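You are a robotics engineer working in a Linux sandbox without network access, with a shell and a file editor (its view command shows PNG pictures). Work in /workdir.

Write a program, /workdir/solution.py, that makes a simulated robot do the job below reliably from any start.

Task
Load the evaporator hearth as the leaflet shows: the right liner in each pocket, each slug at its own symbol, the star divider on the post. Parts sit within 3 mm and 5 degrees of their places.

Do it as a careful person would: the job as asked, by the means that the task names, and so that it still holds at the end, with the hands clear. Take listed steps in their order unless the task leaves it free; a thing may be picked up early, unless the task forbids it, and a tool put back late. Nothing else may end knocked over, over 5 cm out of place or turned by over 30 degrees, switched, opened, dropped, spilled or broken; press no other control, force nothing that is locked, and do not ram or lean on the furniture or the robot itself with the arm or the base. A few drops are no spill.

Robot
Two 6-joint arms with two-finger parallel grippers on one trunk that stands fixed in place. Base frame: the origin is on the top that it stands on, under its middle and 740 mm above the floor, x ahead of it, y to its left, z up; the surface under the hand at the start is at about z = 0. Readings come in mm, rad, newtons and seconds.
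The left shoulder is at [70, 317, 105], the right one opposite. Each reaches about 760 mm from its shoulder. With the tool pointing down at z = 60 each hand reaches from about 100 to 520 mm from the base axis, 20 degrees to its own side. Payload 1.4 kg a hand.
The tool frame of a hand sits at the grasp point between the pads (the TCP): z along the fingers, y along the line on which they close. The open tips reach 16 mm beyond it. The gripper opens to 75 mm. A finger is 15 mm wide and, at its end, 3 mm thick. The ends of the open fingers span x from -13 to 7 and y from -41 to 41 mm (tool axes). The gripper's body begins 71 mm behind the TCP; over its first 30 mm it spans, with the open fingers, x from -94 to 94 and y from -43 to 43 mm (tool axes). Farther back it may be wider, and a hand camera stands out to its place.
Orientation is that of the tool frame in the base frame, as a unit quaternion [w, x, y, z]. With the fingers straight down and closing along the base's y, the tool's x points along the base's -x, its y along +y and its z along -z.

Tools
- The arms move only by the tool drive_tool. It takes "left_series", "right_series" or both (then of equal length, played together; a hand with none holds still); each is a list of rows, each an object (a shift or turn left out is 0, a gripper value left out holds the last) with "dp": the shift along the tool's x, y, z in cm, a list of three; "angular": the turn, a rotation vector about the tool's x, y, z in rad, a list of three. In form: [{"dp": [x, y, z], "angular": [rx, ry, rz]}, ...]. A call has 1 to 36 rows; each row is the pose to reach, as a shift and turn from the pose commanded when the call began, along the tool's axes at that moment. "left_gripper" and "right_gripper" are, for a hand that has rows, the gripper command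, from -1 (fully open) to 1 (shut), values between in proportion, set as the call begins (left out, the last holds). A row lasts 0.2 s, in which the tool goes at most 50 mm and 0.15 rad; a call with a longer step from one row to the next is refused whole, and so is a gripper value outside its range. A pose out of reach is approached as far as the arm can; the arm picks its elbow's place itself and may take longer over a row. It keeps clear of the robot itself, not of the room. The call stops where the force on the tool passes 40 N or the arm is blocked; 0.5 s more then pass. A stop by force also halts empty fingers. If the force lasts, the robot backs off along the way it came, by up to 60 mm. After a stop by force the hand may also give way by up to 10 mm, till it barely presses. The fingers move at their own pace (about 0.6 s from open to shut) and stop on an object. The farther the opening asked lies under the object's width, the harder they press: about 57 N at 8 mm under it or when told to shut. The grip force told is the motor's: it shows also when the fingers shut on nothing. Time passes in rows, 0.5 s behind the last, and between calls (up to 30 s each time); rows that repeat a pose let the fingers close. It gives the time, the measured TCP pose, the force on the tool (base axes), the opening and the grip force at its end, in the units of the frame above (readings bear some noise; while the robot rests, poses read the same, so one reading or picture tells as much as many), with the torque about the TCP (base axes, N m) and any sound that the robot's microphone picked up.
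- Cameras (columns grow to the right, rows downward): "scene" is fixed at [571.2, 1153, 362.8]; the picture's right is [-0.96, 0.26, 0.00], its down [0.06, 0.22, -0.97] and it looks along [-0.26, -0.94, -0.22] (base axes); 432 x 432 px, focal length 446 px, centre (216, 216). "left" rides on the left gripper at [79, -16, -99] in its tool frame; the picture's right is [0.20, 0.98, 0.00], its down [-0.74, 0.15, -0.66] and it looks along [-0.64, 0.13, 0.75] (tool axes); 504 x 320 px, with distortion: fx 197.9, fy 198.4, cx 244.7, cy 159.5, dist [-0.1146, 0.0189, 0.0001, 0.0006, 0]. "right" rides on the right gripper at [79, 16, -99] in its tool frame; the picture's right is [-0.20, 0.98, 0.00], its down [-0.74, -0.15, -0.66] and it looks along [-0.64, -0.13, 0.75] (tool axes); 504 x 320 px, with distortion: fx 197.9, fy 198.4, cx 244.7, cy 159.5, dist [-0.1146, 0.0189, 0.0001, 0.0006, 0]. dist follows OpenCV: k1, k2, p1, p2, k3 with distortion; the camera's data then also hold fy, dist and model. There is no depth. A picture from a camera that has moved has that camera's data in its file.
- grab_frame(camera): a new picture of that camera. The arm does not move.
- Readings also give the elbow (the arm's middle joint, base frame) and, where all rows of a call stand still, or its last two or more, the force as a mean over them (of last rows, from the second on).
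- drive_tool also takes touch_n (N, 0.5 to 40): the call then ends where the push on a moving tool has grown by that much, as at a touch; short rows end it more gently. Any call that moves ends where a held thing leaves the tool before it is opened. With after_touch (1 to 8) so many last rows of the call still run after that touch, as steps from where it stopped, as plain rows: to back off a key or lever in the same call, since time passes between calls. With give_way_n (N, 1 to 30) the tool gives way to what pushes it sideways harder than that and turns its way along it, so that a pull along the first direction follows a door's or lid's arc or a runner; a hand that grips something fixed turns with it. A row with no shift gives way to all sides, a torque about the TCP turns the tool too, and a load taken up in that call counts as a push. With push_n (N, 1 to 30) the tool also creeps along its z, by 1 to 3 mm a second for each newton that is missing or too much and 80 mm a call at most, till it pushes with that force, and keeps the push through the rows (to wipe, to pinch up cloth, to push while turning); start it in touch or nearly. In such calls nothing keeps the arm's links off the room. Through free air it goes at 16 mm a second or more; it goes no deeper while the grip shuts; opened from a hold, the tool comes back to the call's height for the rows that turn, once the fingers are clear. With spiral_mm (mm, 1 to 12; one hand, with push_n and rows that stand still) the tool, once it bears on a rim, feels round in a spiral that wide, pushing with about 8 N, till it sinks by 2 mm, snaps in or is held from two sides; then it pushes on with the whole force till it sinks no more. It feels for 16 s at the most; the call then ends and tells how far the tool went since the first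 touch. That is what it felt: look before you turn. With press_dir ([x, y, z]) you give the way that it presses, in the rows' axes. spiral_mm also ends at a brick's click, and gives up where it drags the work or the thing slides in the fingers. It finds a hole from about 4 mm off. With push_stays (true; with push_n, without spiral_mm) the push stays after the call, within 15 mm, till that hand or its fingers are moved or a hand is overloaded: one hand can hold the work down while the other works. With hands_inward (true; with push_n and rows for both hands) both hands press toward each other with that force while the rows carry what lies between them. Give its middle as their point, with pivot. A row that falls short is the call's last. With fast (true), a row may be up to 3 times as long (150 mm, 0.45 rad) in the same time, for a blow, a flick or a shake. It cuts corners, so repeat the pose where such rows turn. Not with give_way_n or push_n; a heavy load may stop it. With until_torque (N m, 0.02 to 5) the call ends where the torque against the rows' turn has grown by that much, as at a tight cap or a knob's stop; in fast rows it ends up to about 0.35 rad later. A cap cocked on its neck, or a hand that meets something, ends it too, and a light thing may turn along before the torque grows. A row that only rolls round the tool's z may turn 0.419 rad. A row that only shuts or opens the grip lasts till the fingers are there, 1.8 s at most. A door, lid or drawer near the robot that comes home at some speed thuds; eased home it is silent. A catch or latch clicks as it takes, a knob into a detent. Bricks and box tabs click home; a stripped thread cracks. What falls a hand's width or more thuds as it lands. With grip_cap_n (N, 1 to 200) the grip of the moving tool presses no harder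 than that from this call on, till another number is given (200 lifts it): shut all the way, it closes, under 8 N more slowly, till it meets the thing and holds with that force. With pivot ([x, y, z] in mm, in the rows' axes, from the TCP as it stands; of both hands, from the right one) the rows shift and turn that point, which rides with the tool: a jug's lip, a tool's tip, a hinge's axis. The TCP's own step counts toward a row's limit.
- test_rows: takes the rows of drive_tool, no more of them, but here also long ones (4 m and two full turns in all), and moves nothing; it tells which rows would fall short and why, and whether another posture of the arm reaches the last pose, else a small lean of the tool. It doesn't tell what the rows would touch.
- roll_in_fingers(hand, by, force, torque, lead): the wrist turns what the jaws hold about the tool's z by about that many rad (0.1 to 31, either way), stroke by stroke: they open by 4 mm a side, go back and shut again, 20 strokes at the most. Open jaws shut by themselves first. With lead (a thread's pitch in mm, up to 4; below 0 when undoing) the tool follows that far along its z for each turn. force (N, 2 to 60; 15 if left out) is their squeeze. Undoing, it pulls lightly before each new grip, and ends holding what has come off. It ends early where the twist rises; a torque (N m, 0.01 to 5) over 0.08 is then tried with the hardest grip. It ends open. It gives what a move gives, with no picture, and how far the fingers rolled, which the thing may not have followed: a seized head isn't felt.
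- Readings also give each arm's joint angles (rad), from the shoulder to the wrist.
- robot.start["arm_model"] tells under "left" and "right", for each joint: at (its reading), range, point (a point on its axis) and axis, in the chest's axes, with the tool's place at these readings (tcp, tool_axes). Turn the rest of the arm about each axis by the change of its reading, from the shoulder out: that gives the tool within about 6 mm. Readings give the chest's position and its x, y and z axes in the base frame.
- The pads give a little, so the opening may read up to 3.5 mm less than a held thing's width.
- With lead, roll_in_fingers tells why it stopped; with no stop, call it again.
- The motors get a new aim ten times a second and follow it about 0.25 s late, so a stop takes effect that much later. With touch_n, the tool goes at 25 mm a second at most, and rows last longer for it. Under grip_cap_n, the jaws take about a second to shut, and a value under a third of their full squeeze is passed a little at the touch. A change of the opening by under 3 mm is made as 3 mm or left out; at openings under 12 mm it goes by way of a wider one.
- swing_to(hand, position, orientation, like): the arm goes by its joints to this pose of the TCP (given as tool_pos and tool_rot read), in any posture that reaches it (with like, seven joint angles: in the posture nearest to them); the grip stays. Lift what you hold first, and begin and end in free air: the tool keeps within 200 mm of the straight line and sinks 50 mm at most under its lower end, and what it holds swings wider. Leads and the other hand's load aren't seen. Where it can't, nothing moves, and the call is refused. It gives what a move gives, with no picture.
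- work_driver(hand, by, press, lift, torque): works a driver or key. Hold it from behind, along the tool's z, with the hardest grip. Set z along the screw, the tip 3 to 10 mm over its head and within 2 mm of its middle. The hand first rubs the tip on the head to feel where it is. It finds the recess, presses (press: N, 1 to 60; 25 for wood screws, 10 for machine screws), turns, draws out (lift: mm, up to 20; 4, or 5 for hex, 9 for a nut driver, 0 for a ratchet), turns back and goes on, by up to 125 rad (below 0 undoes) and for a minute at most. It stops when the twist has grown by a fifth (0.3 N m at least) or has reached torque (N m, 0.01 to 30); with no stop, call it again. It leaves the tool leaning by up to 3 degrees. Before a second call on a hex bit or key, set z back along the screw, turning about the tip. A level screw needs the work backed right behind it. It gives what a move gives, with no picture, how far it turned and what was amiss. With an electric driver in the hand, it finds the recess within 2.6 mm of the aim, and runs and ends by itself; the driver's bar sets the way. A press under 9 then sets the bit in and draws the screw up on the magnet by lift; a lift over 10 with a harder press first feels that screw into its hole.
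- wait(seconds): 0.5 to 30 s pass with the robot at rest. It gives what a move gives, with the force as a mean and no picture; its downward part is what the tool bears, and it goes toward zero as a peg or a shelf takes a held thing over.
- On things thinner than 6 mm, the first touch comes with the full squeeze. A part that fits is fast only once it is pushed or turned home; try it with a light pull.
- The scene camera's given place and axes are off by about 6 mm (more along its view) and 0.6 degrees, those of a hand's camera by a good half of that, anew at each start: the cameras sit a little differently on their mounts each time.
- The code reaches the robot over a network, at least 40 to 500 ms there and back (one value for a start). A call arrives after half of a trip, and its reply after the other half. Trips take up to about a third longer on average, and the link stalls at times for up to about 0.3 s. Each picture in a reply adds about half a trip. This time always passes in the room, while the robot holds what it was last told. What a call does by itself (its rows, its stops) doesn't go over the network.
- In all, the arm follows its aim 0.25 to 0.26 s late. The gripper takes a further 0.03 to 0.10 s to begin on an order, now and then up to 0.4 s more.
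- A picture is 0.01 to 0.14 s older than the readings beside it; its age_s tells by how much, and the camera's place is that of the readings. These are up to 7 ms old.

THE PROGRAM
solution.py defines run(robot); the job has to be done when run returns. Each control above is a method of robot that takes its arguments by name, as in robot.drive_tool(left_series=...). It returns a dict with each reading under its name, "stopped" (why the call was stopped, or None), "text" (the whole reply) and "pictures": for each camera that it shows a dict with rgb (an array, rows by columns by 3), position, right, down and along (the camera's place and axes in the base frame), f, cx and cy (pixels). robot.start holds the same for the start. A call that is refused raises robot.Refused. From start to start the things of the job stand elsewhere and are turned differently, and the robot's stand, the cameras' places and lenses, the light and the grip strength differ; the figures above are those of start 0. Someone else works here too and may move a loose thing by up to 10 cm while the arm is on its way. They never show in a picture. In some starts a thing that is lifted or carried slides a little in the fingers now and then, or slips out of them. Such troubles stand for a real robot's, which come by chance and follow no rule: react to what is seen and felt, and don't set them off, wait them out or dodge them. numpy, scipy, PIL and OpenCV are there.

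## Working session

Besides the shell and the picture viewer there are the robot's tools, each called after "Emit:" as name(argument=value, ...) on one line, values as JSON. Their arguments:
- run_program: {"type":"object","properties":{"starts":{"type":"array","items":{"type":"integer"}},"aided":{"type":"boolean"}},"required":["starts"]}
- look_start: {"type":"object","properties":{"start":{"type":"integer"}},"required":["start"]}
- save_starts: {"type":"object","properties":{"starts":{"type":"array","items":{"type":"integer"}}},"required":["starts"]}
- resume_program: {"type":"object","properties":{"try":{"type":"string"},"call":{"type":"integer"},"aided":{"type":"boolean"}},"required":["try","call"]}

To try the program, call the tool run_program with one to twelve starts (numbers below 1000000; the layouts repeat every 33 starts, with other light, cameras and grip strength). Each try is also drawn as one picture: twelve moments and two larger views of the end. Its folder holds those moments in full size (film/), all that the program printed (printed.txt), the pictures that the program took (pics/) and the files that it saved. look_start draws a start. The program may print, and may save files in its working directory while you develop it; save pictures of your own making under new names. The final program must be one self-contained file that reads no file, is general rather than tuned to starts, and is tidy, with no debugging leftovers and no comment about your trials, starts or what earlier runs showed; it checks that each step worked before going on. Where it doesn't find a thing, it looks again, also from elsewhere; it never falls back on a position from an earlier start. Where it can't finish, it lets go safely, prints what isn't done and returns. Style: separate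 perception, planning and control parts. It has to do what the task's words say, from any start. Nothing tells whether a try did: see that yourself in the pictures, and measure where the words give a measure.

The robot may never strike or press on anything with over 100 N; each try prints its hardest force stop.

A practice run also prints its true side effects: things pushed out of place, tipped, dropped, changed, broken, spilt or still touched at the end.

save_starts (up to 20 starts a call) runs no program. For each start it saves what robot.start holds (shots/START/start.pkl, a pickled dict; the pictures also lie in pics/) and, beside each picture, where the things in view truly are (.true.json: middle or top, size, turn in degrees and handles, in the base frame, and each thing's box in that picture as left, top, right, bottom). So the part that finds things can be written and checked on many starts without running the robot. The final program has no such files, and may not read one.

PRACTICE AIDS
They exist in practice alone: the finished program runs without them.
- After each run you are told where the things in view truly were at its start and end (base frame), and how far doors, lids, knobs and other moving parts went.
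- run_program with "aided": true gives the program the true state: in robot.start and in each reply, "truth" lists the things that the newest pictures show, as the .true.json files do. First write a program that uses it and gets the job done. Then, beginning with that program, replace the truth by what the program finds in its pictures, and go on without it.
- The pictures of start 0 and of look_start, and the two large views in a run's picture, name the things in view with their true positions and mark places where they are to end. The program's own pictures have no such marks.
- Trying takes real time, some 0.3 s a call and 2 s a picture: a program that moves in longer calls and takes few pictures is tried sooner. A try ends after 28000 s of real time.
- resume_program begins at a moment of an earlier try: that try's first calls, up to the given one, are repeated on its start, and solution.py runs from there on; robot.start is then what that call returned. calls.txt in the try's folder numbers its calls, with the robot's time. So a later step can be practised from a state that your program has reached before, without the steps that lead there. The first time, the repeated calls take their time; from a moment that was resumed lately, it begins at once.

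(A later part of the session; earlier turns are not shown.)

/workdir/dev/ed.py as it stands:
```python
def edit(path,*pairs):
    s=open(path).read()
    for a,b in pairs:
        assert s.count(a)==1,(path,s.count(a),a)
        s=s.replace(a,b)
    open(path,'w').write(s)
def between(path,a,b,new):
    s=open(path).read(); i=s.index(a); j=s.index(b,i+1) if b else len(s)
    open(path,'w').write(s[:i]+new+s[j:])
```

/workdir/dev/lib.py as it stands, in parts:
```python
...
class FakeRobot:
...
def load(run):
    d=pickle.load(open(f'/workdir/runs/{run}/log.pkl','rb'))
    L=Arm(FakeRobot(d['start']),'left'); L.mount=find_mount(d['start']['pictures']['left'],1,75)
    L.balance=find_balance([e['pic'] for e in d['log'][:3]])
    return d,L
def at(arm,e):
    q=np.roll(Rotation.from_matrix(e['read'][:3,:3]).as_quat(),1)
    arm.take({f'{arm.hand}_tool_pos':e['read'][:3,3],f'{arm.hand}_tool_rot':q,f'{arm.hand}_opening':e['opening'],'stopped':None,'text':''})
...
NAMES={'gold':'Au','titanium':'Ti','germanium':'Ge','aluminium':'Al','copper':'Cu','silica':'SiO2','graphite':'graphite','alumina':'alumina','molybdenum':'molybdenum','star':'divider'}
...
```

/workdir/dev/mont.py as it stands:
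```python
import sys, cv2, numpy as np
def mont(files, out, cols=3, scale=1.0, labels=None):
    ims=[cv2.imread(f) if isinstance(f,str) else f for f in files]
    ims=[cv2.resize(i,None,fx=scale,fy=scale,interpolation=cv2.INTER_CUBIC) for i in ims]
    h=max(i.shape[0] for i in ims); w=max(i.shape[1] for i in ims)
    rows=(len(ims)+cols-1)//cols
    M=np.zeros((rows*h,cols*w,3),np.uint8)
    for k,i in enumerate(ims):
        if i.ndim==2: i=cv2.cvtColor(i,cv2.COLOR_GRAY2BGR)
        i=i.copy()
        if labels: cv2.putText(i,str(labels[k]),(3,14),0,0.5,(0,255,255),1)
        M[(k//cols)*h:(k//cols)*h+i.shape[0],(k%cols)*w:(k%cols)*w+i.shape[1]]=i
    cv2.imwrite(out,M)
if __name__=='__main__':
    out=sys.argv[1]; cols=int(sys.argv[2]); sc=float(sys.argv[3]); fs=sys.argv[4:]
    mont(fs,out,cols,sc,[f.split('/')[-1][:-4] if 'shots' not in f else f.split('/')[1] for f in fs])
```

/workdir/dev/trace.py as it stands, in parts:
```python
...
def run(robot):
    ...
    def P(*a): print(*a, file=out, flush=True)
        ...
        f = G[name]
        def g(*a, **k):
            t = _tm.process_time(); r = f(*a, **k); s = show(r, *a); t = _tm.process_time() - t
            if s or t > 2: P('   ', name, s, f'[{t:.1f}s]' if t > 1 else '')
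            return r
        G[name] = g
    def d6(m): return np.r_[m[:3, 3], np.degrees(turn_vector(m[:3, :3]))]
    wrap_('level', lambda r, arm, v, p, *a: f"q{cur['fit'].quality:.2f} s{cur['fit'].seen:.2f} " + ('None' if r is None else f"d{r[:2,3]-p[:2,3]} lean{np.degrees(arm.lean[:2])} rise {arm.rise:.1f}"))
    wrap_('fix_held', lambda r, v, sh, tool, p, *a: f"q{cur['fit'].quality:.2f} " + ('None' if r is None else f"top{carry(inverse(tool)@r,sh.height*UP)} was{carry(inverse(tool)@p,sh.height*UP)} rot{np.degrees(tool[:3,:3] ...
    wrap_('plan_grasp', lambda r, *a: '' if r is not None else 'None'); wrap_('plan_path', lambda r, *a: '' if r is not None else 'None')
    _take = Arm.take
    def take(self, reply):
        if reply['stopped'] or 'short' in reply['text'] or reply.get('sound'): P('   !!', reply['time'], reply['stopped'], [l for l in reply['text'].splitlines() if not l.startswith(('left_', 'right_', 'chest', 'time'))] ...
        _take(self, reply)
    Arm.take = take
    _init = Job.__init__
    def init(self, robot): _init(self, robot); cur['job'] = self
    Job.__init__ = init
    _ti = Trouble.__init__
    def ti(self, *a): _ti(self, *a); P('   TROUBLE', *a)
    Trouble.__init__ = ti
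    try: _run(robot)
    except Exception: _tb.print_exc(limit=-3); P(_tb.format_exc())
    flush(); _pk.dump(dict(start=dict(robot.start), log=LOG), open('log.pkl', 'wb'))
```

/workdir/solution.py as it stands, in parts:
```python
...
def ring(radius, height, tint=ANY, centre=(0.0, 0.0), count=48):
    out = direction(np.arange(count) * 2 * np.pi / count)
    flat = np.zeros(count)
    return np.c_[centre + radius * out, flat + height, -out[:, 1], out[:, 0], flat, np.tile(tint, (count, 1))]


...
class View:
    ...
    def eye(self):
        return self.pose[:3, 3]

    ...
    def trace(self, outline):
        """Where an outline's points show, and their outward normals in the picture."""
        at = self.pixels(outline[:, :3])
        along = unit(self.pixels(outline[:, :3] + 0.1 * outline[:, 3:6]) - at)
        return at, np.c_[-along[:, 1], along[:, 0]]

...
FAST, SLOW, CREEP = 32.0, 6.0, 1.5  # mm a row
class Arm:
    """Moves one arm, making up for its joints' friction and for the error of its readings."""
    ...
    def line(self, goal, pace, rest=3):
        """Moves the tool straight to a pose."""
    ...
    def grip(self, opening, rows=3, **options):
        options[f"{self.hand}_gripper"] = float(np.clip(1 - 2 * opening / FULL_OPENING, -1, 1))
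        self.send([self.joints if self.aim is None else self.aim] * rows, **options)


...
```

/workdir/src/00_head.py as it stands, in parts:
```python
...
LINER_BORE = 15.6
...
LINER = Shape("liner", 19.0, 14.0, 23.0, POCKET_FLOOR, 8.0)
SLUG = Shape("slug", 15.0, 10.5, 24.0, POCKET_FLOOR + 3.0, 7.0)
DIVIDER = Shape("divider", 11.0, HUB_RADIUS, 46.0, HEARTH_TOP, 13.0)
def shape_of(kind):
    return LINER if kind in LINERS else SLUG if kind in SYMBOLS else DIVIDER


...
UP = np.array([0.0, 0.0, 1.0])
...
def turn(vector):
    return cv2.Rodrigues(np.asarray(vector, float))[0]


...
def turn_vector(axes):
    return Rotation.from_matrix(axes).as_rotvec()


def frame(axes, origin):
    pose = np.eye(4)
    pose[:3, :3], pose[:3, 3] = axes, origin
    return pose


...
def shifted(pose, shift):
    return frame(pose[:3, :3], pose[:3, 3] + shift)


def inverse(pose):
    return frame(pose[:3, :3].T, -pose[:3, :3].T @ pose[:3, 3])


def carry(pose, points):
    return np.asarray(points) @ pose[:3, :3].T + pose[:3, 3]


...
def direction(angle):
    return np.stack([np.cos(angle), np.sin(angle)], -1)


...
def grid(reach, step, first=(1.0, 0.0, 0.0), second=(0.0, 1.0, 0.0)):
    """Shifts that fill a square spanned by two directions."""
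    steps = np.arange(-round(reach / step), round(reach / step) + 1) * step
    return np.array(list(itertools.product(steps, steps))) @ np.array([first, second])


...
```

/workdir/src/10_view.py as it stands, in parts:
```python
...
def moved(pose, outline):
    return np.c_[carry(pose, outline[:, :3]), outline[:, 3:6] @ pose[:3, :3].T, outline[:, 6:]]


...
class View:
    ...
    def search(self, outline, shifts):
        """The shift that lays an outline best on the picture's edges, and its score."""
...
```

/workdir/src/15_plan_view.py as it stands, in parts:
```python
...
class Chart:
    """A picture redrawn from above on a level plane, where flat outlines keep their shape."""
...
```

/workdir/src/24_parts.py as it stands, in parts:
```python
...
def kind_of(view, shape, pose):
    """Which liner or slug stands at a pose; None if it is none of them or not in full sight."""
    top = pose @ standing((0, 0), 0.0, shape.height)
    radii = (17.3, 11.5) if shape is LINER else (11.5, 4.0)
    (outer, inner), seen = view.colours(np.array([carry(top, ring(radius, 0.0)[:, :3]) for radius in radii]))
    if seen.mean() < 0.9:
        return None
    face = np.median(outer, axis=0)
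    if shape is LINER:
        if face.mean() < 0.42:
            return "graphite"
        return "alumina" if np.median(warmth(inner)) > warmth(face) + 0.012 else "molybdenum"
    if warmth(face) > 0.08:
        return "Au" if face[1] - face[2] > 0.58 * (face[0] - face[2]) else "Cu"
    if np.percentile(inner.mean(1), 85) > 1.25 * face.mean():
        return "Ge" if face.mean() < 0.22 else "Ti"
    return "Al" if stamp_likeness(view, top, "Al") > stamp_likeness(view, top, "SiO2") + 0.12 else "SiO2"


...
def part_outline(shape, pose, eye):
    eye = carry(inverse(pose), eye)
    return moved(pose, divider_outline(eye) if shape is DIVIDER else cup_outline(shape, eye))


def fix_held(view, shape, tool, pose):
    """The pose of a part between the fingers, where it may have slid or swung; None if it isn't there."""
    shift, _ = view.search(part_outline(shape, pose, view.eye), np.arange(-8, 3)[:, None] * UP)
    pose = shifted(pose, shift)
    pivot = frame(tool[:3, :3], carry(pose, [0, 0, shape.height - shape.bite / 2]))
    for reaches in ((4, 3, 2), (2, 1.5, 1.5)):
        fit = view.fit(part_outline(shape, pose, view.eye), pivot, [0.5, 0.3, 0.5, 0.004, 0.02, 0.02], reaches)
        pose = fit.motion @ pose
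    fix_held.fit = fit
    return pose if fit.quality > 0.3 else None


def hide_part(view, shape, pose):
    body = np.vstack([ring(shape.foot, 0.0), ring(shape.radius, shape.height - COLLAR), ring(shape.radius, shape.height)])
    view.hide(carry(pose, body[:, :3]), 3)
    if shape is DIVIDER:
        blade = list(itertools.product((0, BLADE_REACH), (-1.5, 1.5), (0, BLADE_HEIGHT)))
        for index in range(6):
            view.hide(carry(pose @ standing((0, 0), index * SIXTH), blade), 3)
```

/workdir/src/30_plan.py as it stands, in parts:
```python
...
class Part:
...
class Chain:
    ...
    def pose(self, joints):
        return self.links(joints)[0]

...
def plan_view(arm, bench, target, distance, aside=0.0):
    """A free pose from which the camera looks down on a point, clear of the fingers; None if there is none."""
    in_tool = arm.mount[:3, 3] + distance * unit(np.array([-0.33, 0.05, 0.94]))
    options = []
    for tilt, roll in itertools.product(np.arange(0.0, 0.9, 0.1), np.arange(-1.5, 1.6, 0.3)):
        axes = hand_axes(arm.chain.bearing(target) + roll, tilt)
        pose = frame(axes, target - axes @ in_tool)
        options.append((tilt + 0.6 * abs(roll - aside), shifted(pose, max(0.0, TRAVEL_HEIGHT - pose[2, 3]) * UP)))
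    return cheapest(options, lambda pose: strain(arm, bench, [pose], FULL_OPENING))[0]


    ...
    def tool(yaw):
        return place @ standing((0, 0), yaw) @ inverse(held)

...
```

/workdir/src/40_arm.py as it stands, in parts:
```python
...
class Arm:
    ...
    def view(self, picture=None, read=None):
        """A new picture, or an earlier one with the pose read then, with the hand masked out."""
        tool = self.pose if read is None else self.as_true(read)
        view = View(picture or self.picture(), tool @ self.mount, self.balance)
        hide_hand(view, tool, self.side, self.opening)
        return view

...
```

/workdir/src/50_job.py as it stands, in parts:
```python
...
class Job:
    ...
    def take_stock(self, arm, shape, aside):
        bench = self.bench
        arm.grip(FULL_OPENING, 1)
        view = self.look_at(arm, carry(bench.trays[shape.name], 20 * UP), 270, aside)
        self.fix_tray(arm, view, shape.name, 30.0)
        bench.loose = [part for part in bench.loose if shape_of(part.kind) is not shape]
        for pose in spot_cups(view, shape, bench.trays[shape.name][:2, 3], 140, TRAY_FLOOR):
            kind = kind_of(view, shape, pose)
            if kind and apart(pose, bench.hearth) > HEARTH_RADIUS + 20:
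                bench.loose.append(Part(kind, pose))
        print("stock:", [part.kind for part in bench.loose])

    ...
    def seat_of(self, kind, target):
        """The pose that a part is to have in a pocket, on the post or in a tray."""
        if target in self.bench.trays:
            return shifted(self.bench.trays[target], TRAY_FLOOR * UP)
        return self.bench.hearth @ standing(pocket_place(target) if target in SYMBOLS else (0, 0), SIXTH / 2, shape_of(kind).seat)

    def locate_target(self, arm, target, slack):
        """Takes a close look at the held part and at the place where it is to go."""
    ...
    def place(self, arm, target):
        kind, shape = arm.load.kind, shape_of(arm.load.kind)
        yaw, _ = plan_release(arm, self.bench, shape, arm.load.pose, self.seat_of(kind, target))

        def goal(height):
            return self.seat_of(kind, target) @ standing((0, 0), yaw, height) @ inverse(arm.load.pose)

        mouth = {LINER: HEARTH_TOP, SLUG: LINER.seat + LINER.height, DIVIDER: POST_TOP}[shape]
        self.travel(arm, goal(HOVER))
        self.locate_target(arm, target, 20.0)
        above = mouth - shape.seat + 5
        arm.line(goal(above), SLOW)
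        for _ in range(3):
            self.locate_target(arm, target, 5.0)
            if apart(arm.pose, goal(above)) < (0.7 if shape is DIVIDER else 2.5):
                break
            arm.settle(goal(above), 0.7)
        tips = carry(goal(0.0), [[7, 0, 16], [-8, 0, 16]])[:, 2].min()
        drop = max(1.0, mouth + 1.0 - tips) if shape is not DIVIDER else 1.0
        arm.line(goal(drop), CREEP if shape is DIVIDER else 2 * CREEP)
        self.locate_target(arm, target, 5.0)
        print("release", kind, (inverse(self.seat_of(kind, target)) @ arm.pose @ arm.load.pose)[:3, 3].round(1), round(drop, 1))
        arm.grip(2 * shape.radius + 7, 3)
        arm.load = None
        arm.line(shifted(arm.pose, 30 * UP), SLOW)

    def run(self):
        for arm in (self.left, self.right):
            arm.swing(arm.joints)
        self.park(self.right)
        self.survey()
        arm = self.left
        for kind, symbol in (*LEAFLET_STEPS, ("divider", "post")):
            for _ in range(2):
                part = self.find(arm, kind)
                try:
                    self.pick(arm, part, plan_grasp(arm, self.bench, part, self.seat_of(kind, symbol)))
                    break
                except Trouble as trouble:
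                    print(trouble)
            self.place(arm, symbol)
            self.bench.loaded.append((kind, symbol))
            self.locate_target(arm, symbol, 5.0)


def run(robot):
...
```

```bash
cd /workdir; head -50 runs/011_start3/out.txt | cut -c1-220
```

```text
    level q0.85 s1.00 d[-11.6  -3.4] lean[-1.7 -0.5] rise -0.0 
v0 t38 survey/look_at [364.3 201.2 167.3] tilt 11 roll -1 open 75.0 F [-4.9  1.1 -4.7]
    level q0.75 s0.92 d[-6.9  8. ] lean[-1.6 -1.1] rise 0.8 
v1 t43 take_stock/look_at [413.  405.8 167.8] tilt 11 roll -0 open 75.0 F [-8.1 -2.4 -4.9]
    level q0.69 s0.75 d[-6.6  2.4] lean[-2. -1.] rise 1.1 
v2 t48 pick/locate [428.1 335.5  78.8] tilt 6 roll 0 open 57.9 F [1.1 0.6 1.8]
    level q0.73 s0.83 d[ 5.6 -0.4] lean[-1.6 -1.2] rise 0.3 
v3 t50 pick/locate [432.5 335.5  50.7] tilt 6 roll 0 open 57.9 F [-0.6  0.7  1.3]
    level q0.72 s0.81 d[-0. -0.] lean[-1.6 -1.2] rise 0.4 
v4 t60 pick/locate [434.  334.1  33.3] tilt 6 roll 0 open 36.3 F [ 2.5  0.7 -0.5]
    level q0.68 s0.76 d[0.6 0.5] lean[-1.7 -1.1] rise 0.1 
v5 t66 place/locate_target [404.3 161.1 110.8] tilt 5 roll -5 open 36.3 F [ 7.6 -3.2  2.9]
    fix_held q0.56 top[-0.3 -0.2  5.8] was[-0.4 -0.3  6. ] rot[-0.   0.2  0. ] 
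    level q0.65 s0.63 d[ 0.9 -0.2] lean[-1.3 -0.9] rise -0.7 
v6 t69 place/locate_target [406.8 161.5  87.8] tilt 6 roll -5 open 36.3 F [ 7.4 -4.8  2.2]
    fix_held q0.47 top[-0.2 -0.3  5.5] was[-0.3 -0.2  5.8] rot[-0.   0.3 -0. ] 
    level q0.65 s0.61 d[0.5 1.2] lean[-1.3 -0.9] rise -0.5 
v7 t70 place/locate_target [407.7 164.6  89.5] tilt 6 roll -5 open 36.3 F [ 8.1 -3.4  1.3]
    fix_held q0.52 top[-0.  -0.3  5.4] was[-0.2 -0.3  5.5] rot[-0.  -0.2  0.1] 
    level q0.63 s0.61 d[-0.4 -0.2] lean[-1.3 -0.9] rise -0.3 
v8 t74 place/locate_target [406.9 163.   74.8] tilt 6 roll -5 open 36.3 F [0.1 0.2 2.1]
    fix_held q0.45 top[ 0.3 -0.3  4.9] was[-0.  -0.3  5.4] rot[ 0.   0.6 -0.1] 
    level q0.64 s0.58 d[-0.  -1.2] lean[-1.4 -1. ] rise -0.2 
v9 t78 run/locate_target [407.8 164.5 103.3] tilt 6 roll -5 open 45.3 F [-3.4  0.9 -1.8]
    level q0.67 s0.68 d[0.4 1.4] lean[-1.4 -1. ] rise -0.1 
v10 t84 pick/locate [458.5 494.8  76.7] tilt 6 roll -0 open 58.2 F [-3.7 -1.2  0.3]
    level q0.74 s0.48 d[-9.5 -0.9] lean[-1.9 -0.9] rise 1.0 
v11 t87 pick/locate [450.1 489.2  47.7] tilt 5 roll -0 open 58.2 F [ 3.7  1.9 -0.9]
    level q0.74 s0.49 d[ 0.8 -0.5] lean[-2.  -0.8] rise 0.5 
v12 t97 pick/locate [452.8 488.7  33.9] tilt 6 roll -0 open 36.9 F [-3.8 -1.3 -0.2]
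    level q0.71 s0.42 d[-0.4 -0.4] lean[-2.1 -0.8] rise 0.8 
v13 t103 place/locate_target [322.7 190.  118.2] tilt 6 roll 1 open 36.9 F [ 6.  -1.2  1.5]
    fix_held q0.48 top[ 0.6 -0.1  6.7] was[ 0.5 -0.1  7.2] rot[ 0.   0.7 -0.1] 
    level q0.74 s0.75 d[-1.5 -4.3] lean[-1.6 -1.2] rise -0.1 
v14 t106 place/locate_target [320.6 185.6  92.2] tilt 7 roll 2 open 36.9 F [0.3 1.8 2.4]
    fix_held q0.50 top[ 0.8 -0.2  6.4] was[ 0.6 -0.1  6.7] rot[ 0.   0.2 -0. ] 
    level q0.73 s0.70 d[-0.3 -0.9] lean[-1.5 -1.3] rise -0.0 
v15 t110 place/locate_target [320.7 185.2  73.5] tilt 7 roll 2 open 36.9 F [1.4 1.3 2.1]
    fix_held q0.44 top[ 1.3 -0.1  5.8] was[ 0.8 -0.2  6.4] rot[ 0.   0.3 -0.1] 
    level q0.74 s0.59 d[0.3 0.3] lean[-1.5 -1.3] rise -0.1 
v16 t114 run/locate_target [319.7 185.9 103.8] tilt 7 roll 2 open 45.0 F [ 0.7  0.5 -3.2]
    level q0.72 s0.78 d[0.5 0.7] lean[-1.6 -1.2] rise -0.6 
v17 t120 pick/locate [504.6 448.   78.7] tilt 12 roll 0 open 57.9 F [ 0.9 -0.5  2.1]
    level q0.75 s0.52 d[1.7 3.2] lean[-1.8 -0.9] rise 0.9 
v18 t124 pick/locate [508.1 451.8  51.3] tilt 12 roll 0 open 57.9 F [ 1.5 -0.2  2.1]
    level q0.72 s0.48 d[-0.6  1.5] lean[-2.  -0.8] rise 0.6 
v19 t135 pick/locate [507.8 453.4  32.7] tilt 11 roll -0 open 36.9 F [-10.9  -4.6   0.7]
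    level q0.74 s0.45 d[ 0.2 -0.1] lean[-2.1 -0.8] rise 0.8 
v20 t141 place/locate_target [384.1 248.  115.1] tilt 12 roll -5 open 36.9 F [ 6.  -0.6  1.3]
    fix_held q0.55 top[-1.5 -0.1  6.3] was[-1.6 -0.   6.3] rot[-0.   0.1  0. ] 
```

```bash
cd /workdir && cat > dev/o.sh <<'EOF'
#!/bin/bash
# compact log: dev/o.sh run from to
awk -v a=$2 -v b=$3 '/^v[0-9]/{n=substr($1,2)+0; if(n>=a&&n<=b)printf "\n"} n>=a&&n<=b{printf "%s |",$0}' /workdir/runs/$1/out.txt | sed -E 's/ +/ /g; s/\[ /[/g; s/locate_target/lt/; s/lean\[[^]]*\]//g' | cut -c1-${4:-330}; echo
EOF
chmod +x dev/o.sh; dev/o.sh 011_start3 36 99 | sed -E 's/level[^|]*\|//'; tail -15 runs/011_start3/out.txt | head -0; grep '!!' runs/011_start3/out.txt
```

```text
v36 t217 place/lt [422.7 209.4 112. ] tilt 6 roll 2 open 37.2 F [8.5 -2.5 0.7] | fix_held q0.42 top[-0.9 -0.2 8.4] was[-1. -0.1 7.1] rot[0. 0.9 -0.1] | 
v37 t220 place/lt [420.1 213.2 92.3] tilt 7 roll 2 open 37.2 F [5.8 -2.8 -0.4] | fix_held q0.47 top[-1.3 -0.6 7. ] was[-0.9 -0.2 8.4] rot[-0.1 2. 0.1] | 
v38 t223 place/lt [421.3 213. 84.6] tilt 10 roll 2 open 37.2 F [5.6 -2.7 5.3] | fix_held q0.46 top[-1.2 -0.7 7. ] was[-1.3 -0.6 7. ] rot[-0. 1.1 0.1] | 
v39 t228 run/lt [421.3 213.9 109.7] tilt 10 roll 2 open 45.3 F [-7.9 1.8 -2.9] | 
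v40 t233 pick/locate [470.9 393.8 75.5] tilt 6 roll 0 open 58.2 F [1. 0.1 2. ] | 
v41 t236 pick/locate [471.4 392.6 49.1] tilt 6 roll 0 open 58.2 F [2.4 0.2 1.3] | 
v42 t242 pick/locate [471.5 392.9 31.7] tilt 5 roll -0 open 36.6 F [-3.9 0.5 2.6] | 
v43 t250 place/lt [333.8 243. 113.3] tilt 5 roll -53 open 36.6 F [5.2 -0.8 0.2] | fix_held q0.44 top[-0.6 -0.3 5.1] was[-1.1 -0.3 5. ] rot[0. 0.6 -0. ] | 
v44 t253 place/lt [335.8 236.7 85.8] tilt 5 roll -52 open 36.6 F [-0.3 0.3 2. ] | fix_held q0.72 top[-0.4 -0.4 2.5] was[-0.6 -0.3 5.1] rot[-0. 2.9 0.1] | 
v45 t261 place/lt [334.7 233.9 85.8] tilt 9 roll -51 open 36.6 F [-4.7 0.9 -2.9] | fix_held q0.73 top[-0.1 -0.4 2. ] was[-0.4 -0.4 2.5] rot[0. 0.4 -0. ] | 
v46 t270 place/lt [333.7 237.6 86.1] tilt 9 roll -51 open 36.6 F [-4.7 0.6 -2.4] | fix_held q0.71 top[0.2 -0.4 1.6] was[-0.1 -0.4 2. ] rot[0. 0.2 -0. ] | 
v47 t279 place/lt [337.6 235.2 82.7] tilt 10 roll -51 open 36.6 F [0.2 0.4 7.5] | fix_held q0.68 top[0.5 -0.3 1.1] was[0.2 -0.4 1.6] rot[-0. -2.5 0.2] | 
v48 t284 run/lt [336.3 238.4 107.2] tilt 9 roll -52 open 44.4 F [-0.5 -1.1 -3.7] | 
v49 t289 take_stock/look_at [210. 60.4 173.7] tilt 6 roll -1 open 74.4 F [-1.7 5.9 -3.1] | 
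v50 t294 pick/locate [296. 61.1 79.4] tilt 6 roll 0 open 49.5 F [-2.2 0.3 1.6] | 
v51 t297 pick/locate [293.8 64.3 51.9] tilt 6 roll -0 open 49.5 F [0.7 -2.7 -0.1] | 
v52 t310 pick/locate [291. 63.1 35. ] tilt 6 roll 0 open 29.1 F [4.7 -2.9 0. ] | 
v53 t315 place/lt [354.5 150.3 116.5] tilt 6 roll -6 open 29.1 F [4.4 -3.3 1.9] | fix_held q0.77 top[-0.8 -0.4 6.8] was[-1.1 -0.4 7.2] rot[0. -0.8 -0. ] | 
v54 t318 place/lt [357.1 152.3 97.5] tilt 4 roll -6 open 29.1 F [-0.6 -0.9 1. ] | fix_held q0.65 top[-0.8 -0.5 6.6] was[-0.8 -0.4 6.8] rot[0. -0.6 -0. ] | 
v55 t321 place/lt [356.5 150.9 80.9] tilt 4 roll -7 open 29.1 F [1.7 0.3 3.5] | fix_held q0.70 top[-0.9 -0.4 6.7] was[-0.8 -0.5 6.6] rot[0. -0.8 -0. ] | 
v56 t326 run/lt [356.4 150.9 111.5] tilt 5 roll -7 open 37.2 F [-0.8 -0.1 -3.6] | 
v57 t330 pick/locate [202.7 61. 79.5] tilt 6 roll -0 open 50.1 F [1.1 -0.3 1.9] | 
v58 t334 pick/locate [205.4 57.1 50.8] tilt 6 roll -0 open 50.1 F [0.1 0.7 1.9] | 
v59 t340 pick/locate [205.2 56.3 37.2] tilt 6 roll 0 open 29.1 F [-0.9 -1.3 0.1] | 
v60 t346 place/lt [321.1 187.9 119.1] tilt 5 roll 6 open 29.1 F [-1.6 -0.1 -1.5] | fix_held q0.68 top[-0.7 -0.5 9. ] was[-0.9 -0.4 9.1] rot[0. 0. -0.1] | 
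v61 t349 place/lt [320. 187.5 102.2] tilt 6 roll 6 open 29.1 F [0. -1. 2.] | fix_held q0.73 top[-0.6 -0.6 8.6] was[-0.7 -0.5 9. ] rot[0. -0.5 -0. ] | 
v62 t352 place/lt [316.6 189.3 84.4] tilt 4 roll 6 open 29.1 F [0.3 -1.4 3.4] | fix_held q0.31 top[0.1 -0.6 14. ] was[-0.6 -0.6 8.6] rot[0.1 2.4 -0.2] | 
v63 t357 run/lt [319.4 188.3 115.2] tilt 5 roll 6 open 37.2 F [-0.6 -0.8 -2.3] | 
v64 t362 pick/locate [209.7 -36.3 82.4] tilt 6 roll 0 open 50.1 F [2.2 -2.7 1.8] | 
v65 t365 pick/locate [212.9 -32.9 54.3] tilt 6 roll -1 open 50.1 F [1.4 -6.5 0.5] | 
v66 t372 pick/locate [212.7 -30.8 33.2] tilt 6 roll -1 open 29.7 F [0.2 0.6 2. ] | 
v67 t378 place/lt [333.1 237. 111.7] tilt 5 roll 4 open 29.7 F [5.5 -3. 0.1] | fix_held q0.83 top[-1. -0.5 5.2] was[-1.3 -0.5 5.6] rot[-0. -0.9 0.1] | 
v68 t381 place/lt [332.3 238.1 92. ] tilt 4 roll 4 open 29.7 F [-0.1 -0.2 -0.5] | fix_held q0.67 top[-0.7 -0.6 5.1] was[-1. -0.5 5.2] rot[0. -0.4 -0. ] | 
v69 t384 place/lt [331.4 236.2 81.3] tilt 4 roll 5 open 29.7 F [2. -0.6 5. ] | fix_held q0.57 top[-0.5 -0.5 4.9] was[-0.7 -0.6 5.1] rot[0. 0.4 -0. ] |  !! 388.0 stopped in row 5 (left hand): the held thing left the tool; the commanded pose is now the measured one ["left joints allow a tu

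   !! 388.0 stopped in row 5 (left hand): the held thing left the tool; the commanded pose is now the measured one ["left joints allow a turn about the tool's z of: [2.269, -2.094]", 'stopped in row 5 (left hand): the held thing left the tool; the commanded pose is now the measured one']
```

```bash
cd /workdir && cat > dev/v.py <<'EOF'
import sys,cv2,numpy as np
# dev/v.py run n n n ... [full]
run=sys.argv[1]; full='full' in sys.argv; ims=[]
for a in sys.argv[2:]:
    if a=='full': continue
    if '_' in a: run=a; continue
    im=cv2.imread(f'/workdir/runs/{run}/v{int(a):03d}.jpg')
    im=cv2.resize(im,(504,240),interpolation=cv2.INTER_AREA) if full else im[60:400,230:734].copy()
    cv2.putText(im,run[-3:]+' '+a,(4,14),0,.5,(0,255,255),1,cv2.LINE_AA); ims.append(im)
c=min(3,len(ims))
while len(ims)%c: ims.append(ims[0]*0)
cv2.imwrite('/workdir/view/a.png',np.vstack([np.hstack(ims[i:i+c]) for i in range(0,len(ims),c)]))
EOF
python3 dev/v.py 011_start3 4 6 9 35 37 38 39 46 47 59 62 63
```

```text
(no output)
```

View /workdir/view/a.png

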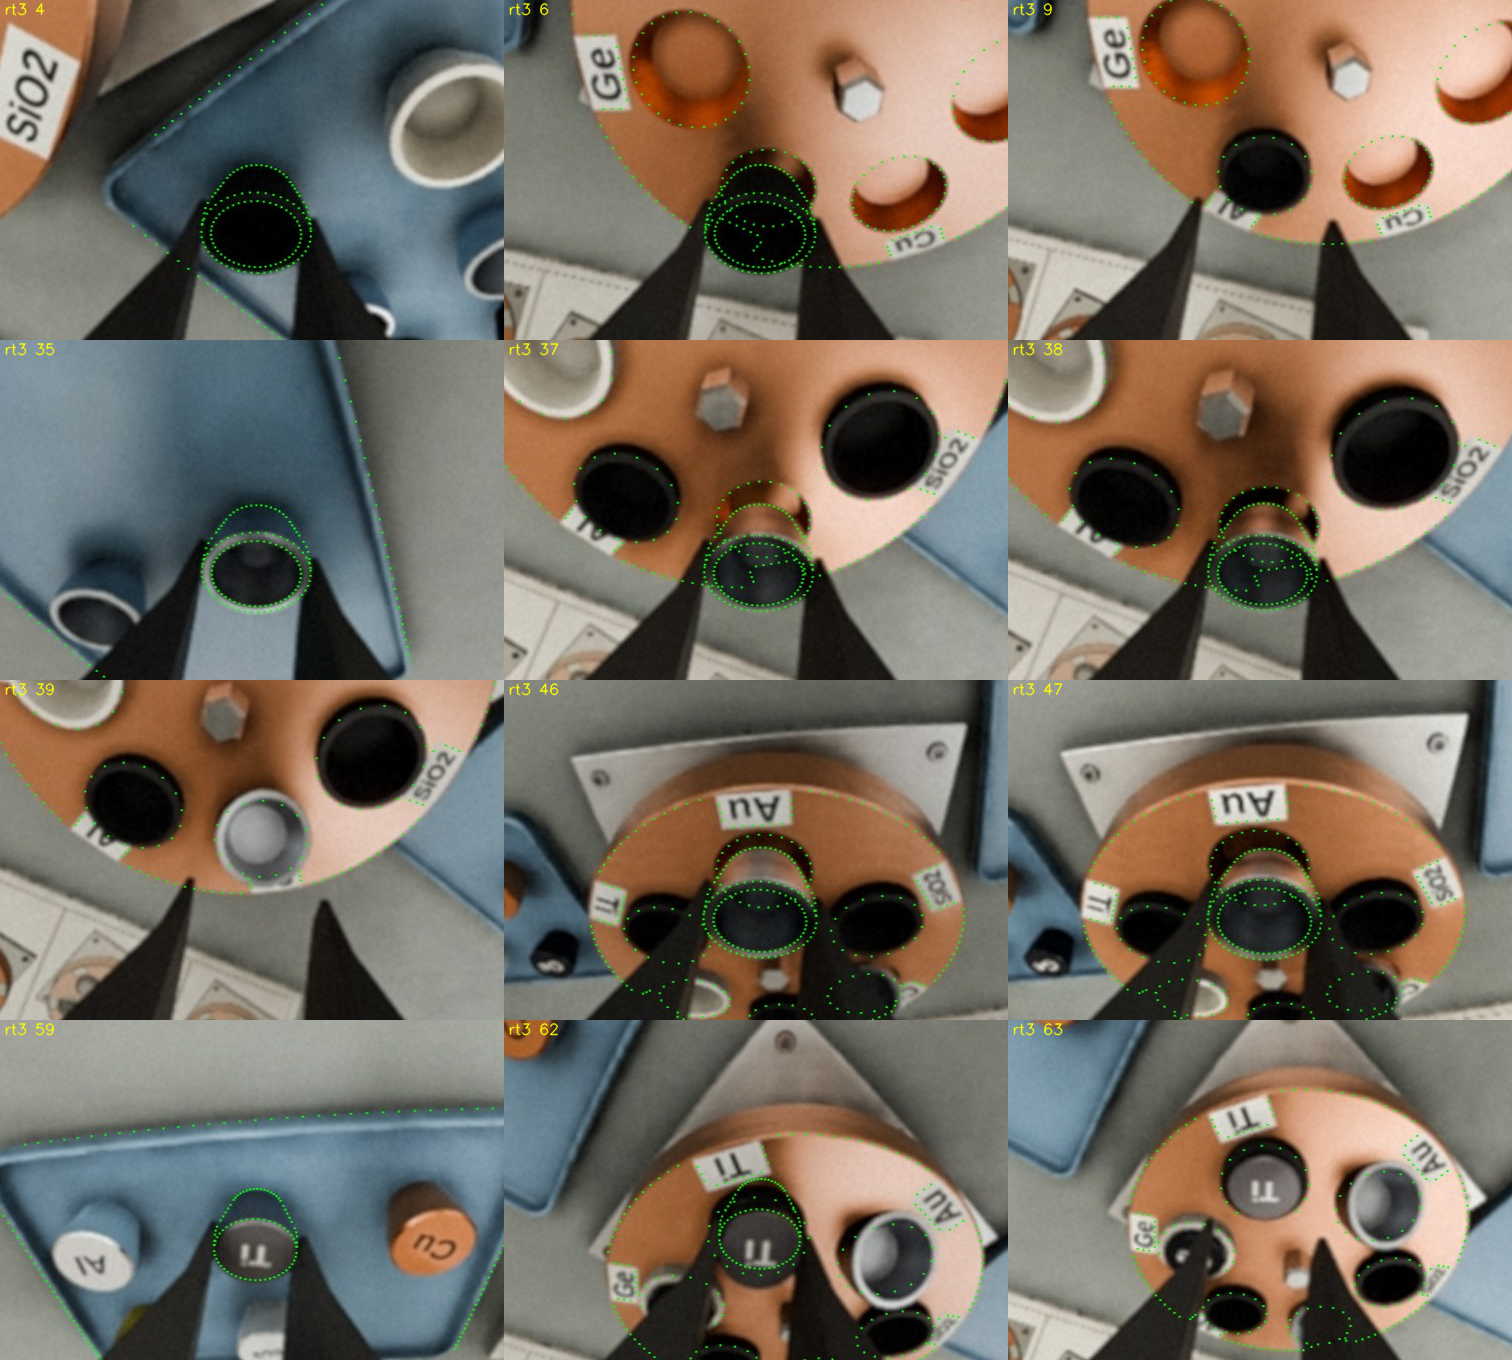

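```bash
cd /workdir && cat >> dev/lib.py <<'EOF'
def log(run): return pickle.load(open(f'/workdir/runs/{run}/log.pkl','rb'))
def restore(d,n):
    e=d['log'][n]; J=Job(FakeRobot(d['start'])); A=getattr(J,e['hand']); at(A,e)
    for k in ('lean','rise','doubt','mount','balance'): setattr(A,k,e[k])
    A.load=e['load'] and Part(*e['load']); b=J.bench; b.hearth=e['hearth']; b.leaflet=e['leaflet']; b.trays=dict(e['trays']); b.loose=[Part(*x) for x in e['loose']]; b.loaded=list(e['loaded'])
    return J,A,A.view(e['pic']),e
def tpart(e,kind,near):
    c=[x for x in e['truth'] if NAMES.get(x['name'].split()[0])==kind]
    return min(c,key=lambda x:np.linalg.norm(np.array(x['centre'])-near)) if c else None
EOF
cat > /tmp/t.py <<'EOF'
exec(open('/workdir/dev/lib.py').read())
d=log('011_start3')
for n,e in enumerate(d['log']):
    k=e['load'][0] if e['load'] else e['loaded'][-1][0] if e['tag'].startswith('run') else None
    if k and not d['log'][n-1]['tag'].startswith('pick'):
        x=tpart(e,k,e['read'][:3,3]-[0,0,20]); print(n,k[:3],x and (x['centre'],x['tilt']),carry(e['read']@e['load'][1],[0,0,12]).round(1) if e['load'] else x and x['foot_top_z'],end=' | ' if e['load'] else '\n')
EOF
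python3 /tmp/t.py; sed -n 8,30p runs/011_start3/calls.txt | cut -c1-150 | tail -14
```

```text
6 gra ([405.0, 159.0, 70.0], 0) [407.3 161.4  71.8] | 7 gra ([406.0, 162.0, 72.0], 0) [408.1 164.4  73.5] | 8 gra ([406.0, 162.0, 57.0], 0) [407.1 162.9  58.7] | 9 gra ([405.0, 161.0, 53.0], 0) [41.0, 64.0]
14 gra ([319.0, 185.0, 74.0], 0) [320.5 186.   74.5] | 15 gra ([319.0, 184.0, 55.0], 0) [320.4 185.7  56. ] | 16 gra ([317.0, 185.0, 53.0], 0) [41.0, 64.0]
21 gra ([383.0, 248.0, 72.0], 1) [384.1 250.7  71.4] | 22 gra ([382.0, 248.0, 59.0], 1) [383.3 250.   59.5] | 23 gra ([381.0, 248.0, 53.0], 0) [41.0, 64.0]
30 alu ([354.0, 149.0, 74.0], 2) [357.4 149.5  74.3] | 31 alu ([354.0, 149.0, 57.0], 3) [357.6 150.   56.5] | 32 alu ([354.0, 148.0, 53.0], 0) [41.0, 64.0]
37 mol ([420.0, 211.0, 74.0], 1) [421.6 213.4  73. ] | 38 mol ([422.0, 210.0, 66.0], 5) [423.7 212.4  66.7] | 39 mol ([419.0, 211.0, 59.0], 31) [35.0, 83.0]
44 mol ([333.0, 235.0, 69.0], 0) [335.7 236.2  69.4] | 45 mol ([333.0, 230.0, 70.0], 3) [334.5 233.5  72.3] | 46 mol ([332.0, 233.0, 70.0], 3) [333.3 237.5  73. ] | 47 mol ([336.0, 232.0, 67.0], 7) [337.3 235.4  69.8] | 48 mol ([332.0, 234.0, 59.0], 36) [36.0, 82.0]
54 Ge ([355.0, 149.0, 78.0], 1) [358.  151.9  79. ] | 55 Ge ([355.0, 149.0, 61.0], 1) [357.3 150.4  62.4] | 56 Ge ([354.0, 148.0, 57.0], 0) [45.0, 69.0]
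61 Ti ([320.0, 184.0, 80.0], 0) [321.2 187.2  80.7] | 62 Ti ([318.0, 185.0, 63.0], 17) [317.4 189.1  63.3] | 63 Ti ([317.0, 185.0, 57.0], 0) [45.0, 69.0]
68 Au ([333.0, 235.0, 73.0], 1) [333.3 238.1  73.5] | 69 Au ([333.0, 235.0, 62.0], 1) [332.  236.1  62.9] | 17 43.1 s grab_frame
18 44.7 s drive_tool
19 47.5 s drive_tool
20 47.7 s grab_frame
21 50.5 s drive_tool
22 50.7 s grab_frame
23 52.7 s drive_tool
24 54.2 s drive_tool
25 55.8 s drive_tool
26 57.3 s drive_tool
27 60.2 s drive_tool
28 60.4 s grab_frame
29 62.3 s drive_tool
30 65.7 s drive_tool
```

```bash
cd /workdir && cat > /tmp/t.py <<'EOF'
exec(open('/workdir/dev/lib.py').read())
np.set_printoptions(precision=0)
d=log('011_start3')
def looks(view,shape,pose):
    top=carry(pose,shape.height*UP)
    chart=Chart(view,top,top[2],shape.radius+4,0.8)
    c,s=chart.grain
    keep=(np.hypot(c,s)>.3)&(np.linalg.norm(chart.places-top,axis=2)<shape.radius+1)
    return np.c_[chart.places[keep],direction(np.arctan2(s,c)[keep]/2+np.pi/2),np.zeros((keep.sum(),4))]
Z=np.arange(-7,5,1.)
for n,e in enumerate(d['log']):
    if e['load']:
        J,A,v,e=restore(d,n); sh=shape_of(A.load.kind)
        if d['log'][n-1]['tag'].startswith('pick'):
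            held=A.load.pose; J0,A0,v0,e0=restore(d,n-1); seenol=moved(inverse(A0.pose),looks(v0,sh,A0.pose@held))
        p=A.pose@held; ol=part_outline(sh,p,v.eye)
        a=np.array([v.search(ol,z*UP[None])[1] for z in Z]); b=np.array([v.search(moved(A.pose,seenol),z*UP[None])[1] for z in Z])
        print(n,A.load.kind[:2],(a*100).astype(int),Z[a.argmax()],(b*100).astype(int),Z[b.argmax()])
EOF
python3 /tmp/t.py
```

```text
5 gr [13 15 16 16 21 35 43 46 50 48 40 37] 1.0 [ 7  7  7  9 14 24 35 43 48 44 35 28] 1.0
6 gr [10 11 11 10 14 24 33 38 43 41 32 28] 1.0 [ 5  7  7  8 13 24 35 45 50 47 38 29] 1.0
7 gr [12 13 14 13 17 29 39 43 47 43 33 29] 1.0 [ 7  8  9 10 15 24 36 44 49 47 37 28] 1.0
8 gr [22 23 23 21 23 31 38 45 51 44 37 35] 1.0 [ 8 10 11 12 18 28 39 48 51 46 39 33] 1.0
13 gr [16 19 22 22 28 34 40 42 46 42 34 30] 1.0 [ 8  7  7  9 13 19 26 30 30 28 24 21] 1.0
14 gr [12 13 14 14 21 30 36 42 47 43 35 28] 1.0 [ 7  7  7  9 13 20 29 36 40 38 34 28] 1.0
15 gr [20 21 23 23 27 33 41 47 52 46 37 36] 1.0 [ 9 10 11 12 15 22 32 40 43 41 37 32] 1.0
20 gr [10 12 16 18 23 33 42 53 55 51 39 33] 1.0 [ 4  5  7  7 12 19 30 37 41 39 34 25] 1.0
21 gr [ 6  8 10 12 18 26 38 48 48 40 32 28] 0.0 [ 4  6  7  8 12 20 30 38 39 37 33 26] 1.0
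22 gr [14 14 16 17 23 25 35 47 45 37 28 24] 0.0 [ 4  7  9 11 14 22 33 40 40 36 32 24] 0.0
29 al [23 25 30 34 43 52 57 57 55 48 32 31] 0.0 [15 15 16 19 23 28 31 33 31 28 24 20] 0.0
30 al [27 30 33 38 40 53 60 64 59 43 35 35] 0.0 [18 19 19 21 25 29 32 34 33 29 25 23] 0.0
31 al [31 32 32 37 40 46 51 60 59 46 39 42] 0.0 [22 23 24 26 29 32 34 36 35 32 28 25] 0.0
36 mo [21 25 30 38 42 45 57 48 46 39 26 22] -1.0 [15 17 21 24 27 30 33 33 32 28 23 18] 0.0
37 mo [19 21 25 34 40 45 57 51 45 34 24 18] -1.0 [15 18 21 24 28 32 35 36 34 30 24 19] 0.0
38 mo [18 21 25 35 44 48 57 52 47 36 24 21] -1.0 [17 18 21 24 27 30 33 34 34 30 23 18] 0.0
43 mo [18 23 26 35 44 50 61 62 55 50 37 34] 0.0 [14 15 17 21 25 30 34 37 37 35 32 28] 0.0
44 mo [26 26 28 41 51 54 60 65 67 57 38 33] 1.0 [14 14 16 20 24 29 33 36 37 36 31 26] 1.0
45 mo [23 26 29 39 48 53 62 66 65 54 36 35] 0.0 [16 17 19 22 26 30 34 37 38 35 30 25] 1.0
46 mo [20 23 27 38 48 52 61 65 64 52 35 30] 0.0 [13 14 16 20 24 29 34 37 37 35 29 24] 1.0
47 mo [24 26 28 33 43 51 54 56 57 51 37 31] 1.0 [19 20 21 23 26 30 33 34 35 33 30 25] 1.0
53 Ge [30 31 29 30 32 44 59 63 59 60 53 31] 0.0 [19 18 18 20 27 38 52 63 52 40 31 24] 0.0
54 Ge [37 28 21 19 20 36 50 56 55 58 52 35] 2.0 [19 19 18 21 28 39 53 63 52 41 32 26] 0.0
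55 Ge [39 33 28 25 25 39 52 57 53 55 50 34] 0.0 [21 18 18 20 27 38 51 61 50 39 31 24] 0.0
60 Ti [25 27 28 26 30 47 58 62 56 49 42 34] 0.0 [18 19 20 20 24 31 41 48 40 31 25 21] 0.0
61 Ti [26 28 27 25 29 45 62 64 52 42 35 22] 0.0 [17 18 19 19 23 32 42 49 41 32 25 21] 0.0
62 Ti [43 47 47 42 34 27 22 18 20 29 35 34] -5.0 [21 22 23 24 25 26 27 28 24 23 23 22] 0.0
67 Au [19 20 22 25 26 39 56 60 52 52 50 38] 0.0 [18 20 21 23 25 31 39 46 39 32 28 25] 0.0
68 Au [44 41 36 33 33 47 58 64 57 62 57 43] 0.0 [21 22 23 23 24 29 38 44 38 32 29 25] 0.0
69 Au [38 37 36 36 39 41 43 49 40 43 48 46] 0.0 [25 26 26 26 26 29 36 42 36 30 27 24] 0.0
```

```bash
cd /workdir && python3 - <<'EOF'
exec(open('/workdir/dev/ed.py').read())
between('src/24_parts.py','def fix_held(','def hide_part(','''def fix_held(view, shape, tool, pose):
    """The pose of a part between the fingers, where it may have slid or swung; None if it isn't seen."""
    def match(swing, shifts):
        pivot = frame(tool[:3, :3], carry(pose, (shape.height - shape.bite / 2) * UP))
        swung = pivot @ frame(turn([0, swing, 0]), 0) @ inverse(pivot) @ pose
        shift, score = view.search(part_outline(shape, swung, view.eye), shifts)
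        return score - 0.15 * abs(swing), shifted(swung, shift)

    unmoved, _ = match(0.0, np.outer([-1, 0, 1], UP))
    score, slid = max((match(swing, np.outer(np.arange(-9, 5, 0.5), UP)) for swing in np.arange(-0.4, 0.41, 0.08)), key=lambda found: found[0])
    fix_held.s = (unmoved, score)
    if score > unmoved + 0.06:
        pose = slid
    if shape is DIVIDER:
        pivot = frame(tool[:3, :3], carry(pose, (shape.height - shape.bite / 2) * UP))
        pose = view.fit(part_outline(shape, pose, view.eye), pivot, [1, 1, 1, 0.02, 0.04, 0.03]).motion @ pose
    return pose if score > 0.25 else None


def seating(view, shape, seat):
    """How clearly a part shows at its seat, and how far off it is."""
    if shape is DIVIDER:
        outline = part_outline(shape, seat, view.eye)
    else:
        radii = (LINER.radius, LINER_BORE) if shape is LINER else (SLUG.radius - 0.5,)
        outline = moved(seat, np.vstack([ring(radius, shape.height) for radius in radii]))
    shift, score = view.search(outline, grid(7, 0.5))
    top = shifted(seat, shift + shape.height * UP)
    fit = view.fit(moved(frame(np.eye(3), shift), outline), top, [3, 3, 3, 0.2, 0.2, 0.1], (4, 3, 2, 1.5))
    return score, shift[:2], fit.quality, fit.seen, (fit.motion @ top)[:3, 3] - top[:3, 3] + shift, np.degrees(turn_vector(fit.motion[:3, :3]))


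''')
edit('src/24_parts.py',('''    if seen.mean() < 0.9:
        return None
    face = np.median(outer, axis=0)
''','''    if seen.mean(1).min() < 0.4:
        return None
    face, inner = np.median(outer[seen[0]], axis=0), inner[seen[1]]
'''),('''    if np.percentile(inner.mean(1), 85)''','''    if seen.mean() < 0.95:
        return None
    if np.percentile(inner.mean(1), 85)'''))
edit('src/00_head.py',("POCKET_FLOOR + 3.0, 7.0)","POCKET_FLOOR + 4.0, 8.0)"))
edit('src/30_plan.py',("[-0.33, 0.05, 0.94]","[-0.27, 0.05, 0.96]"))
edit('src/50_job.py',("20 * UP), 270, aside)","20 * UP), 290, aside)"),
("above = mouth - shape.seat + 5","above = mouth - shape.seat + 4"),("(0.7 if shape is DIVIDER else 2.5)","(0.7 if shape is DIVIDER else 2.0)"),
('''        self.locate_target(arm, target, 5.0)
        print("release", kind, (inverse(self.seat_of(kind, target)) @ arm.pose @ arm.load.pose)[:3, 3].round(1), round(drop, 1))
        arm.grip(2 * shape.radius + 7, 3)
        arm.load = None
        arm.line(shifted(arm.pose, 30 * UP), SLOW)
''','''        P("    release", kind, ((arm.pose @ arm.load.pose) - self.seat_of(kind, target))[:3, 3].round(1), round(drop, 1))
        arm.view()
        arm.grip(2 * shape.radius + 10, 3)
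        arm.load = None
        try:
            arm.line(shifted(arm.pose, 35 * UP), SLOW)
        except Trouble:
            arm.line(shifted(arm.pose, 25 * UP), SLOW)
'''),
('''            self.locate_target(arm, symbol, 5.0)

''','''            view = self.locate_target(arm, symbol, 5.0)
            P("    seating", kind, *(np.round(x, 2) for x in seating(view, shape_of(kind), self.seat_of(kind, symbol))))

'''))
edit('dev/trace.py',('''f"q{cur['fit'].quality:.2f} " + ('None' if r is None else f"top''','''f"q{fix_held.s[0]:.2f}/{fix_held.s[1]:.2f} " + ('None' if r is None else '' if r is p else f"top'''),
("    _init = Job.__init__\n",'''    MOVES = []; _follow = Arm.follow
    def follow(self, waypoints, pace, rest=3, **k):
        a = (self.joints, self.aim); _follow(self, waypoints, pace, rest, **k)
        MOVES.append(dict(hand=self.hand, start=a[0], aim0=a[1], want=waypoints[-1], aim=self.aim, got=self.joints, pace=pace, rest=rest, rising=self.rising, way=np.array(waypoints), n=len(LOG)))
    Arm.follow = follow
    _init = Job.__init__
'''),("log=LOG)","log=LOG, moves=MOVES)"))
EOF
cat src/*.py dev/trace.py > solution.py
```

```text
(no output)
```

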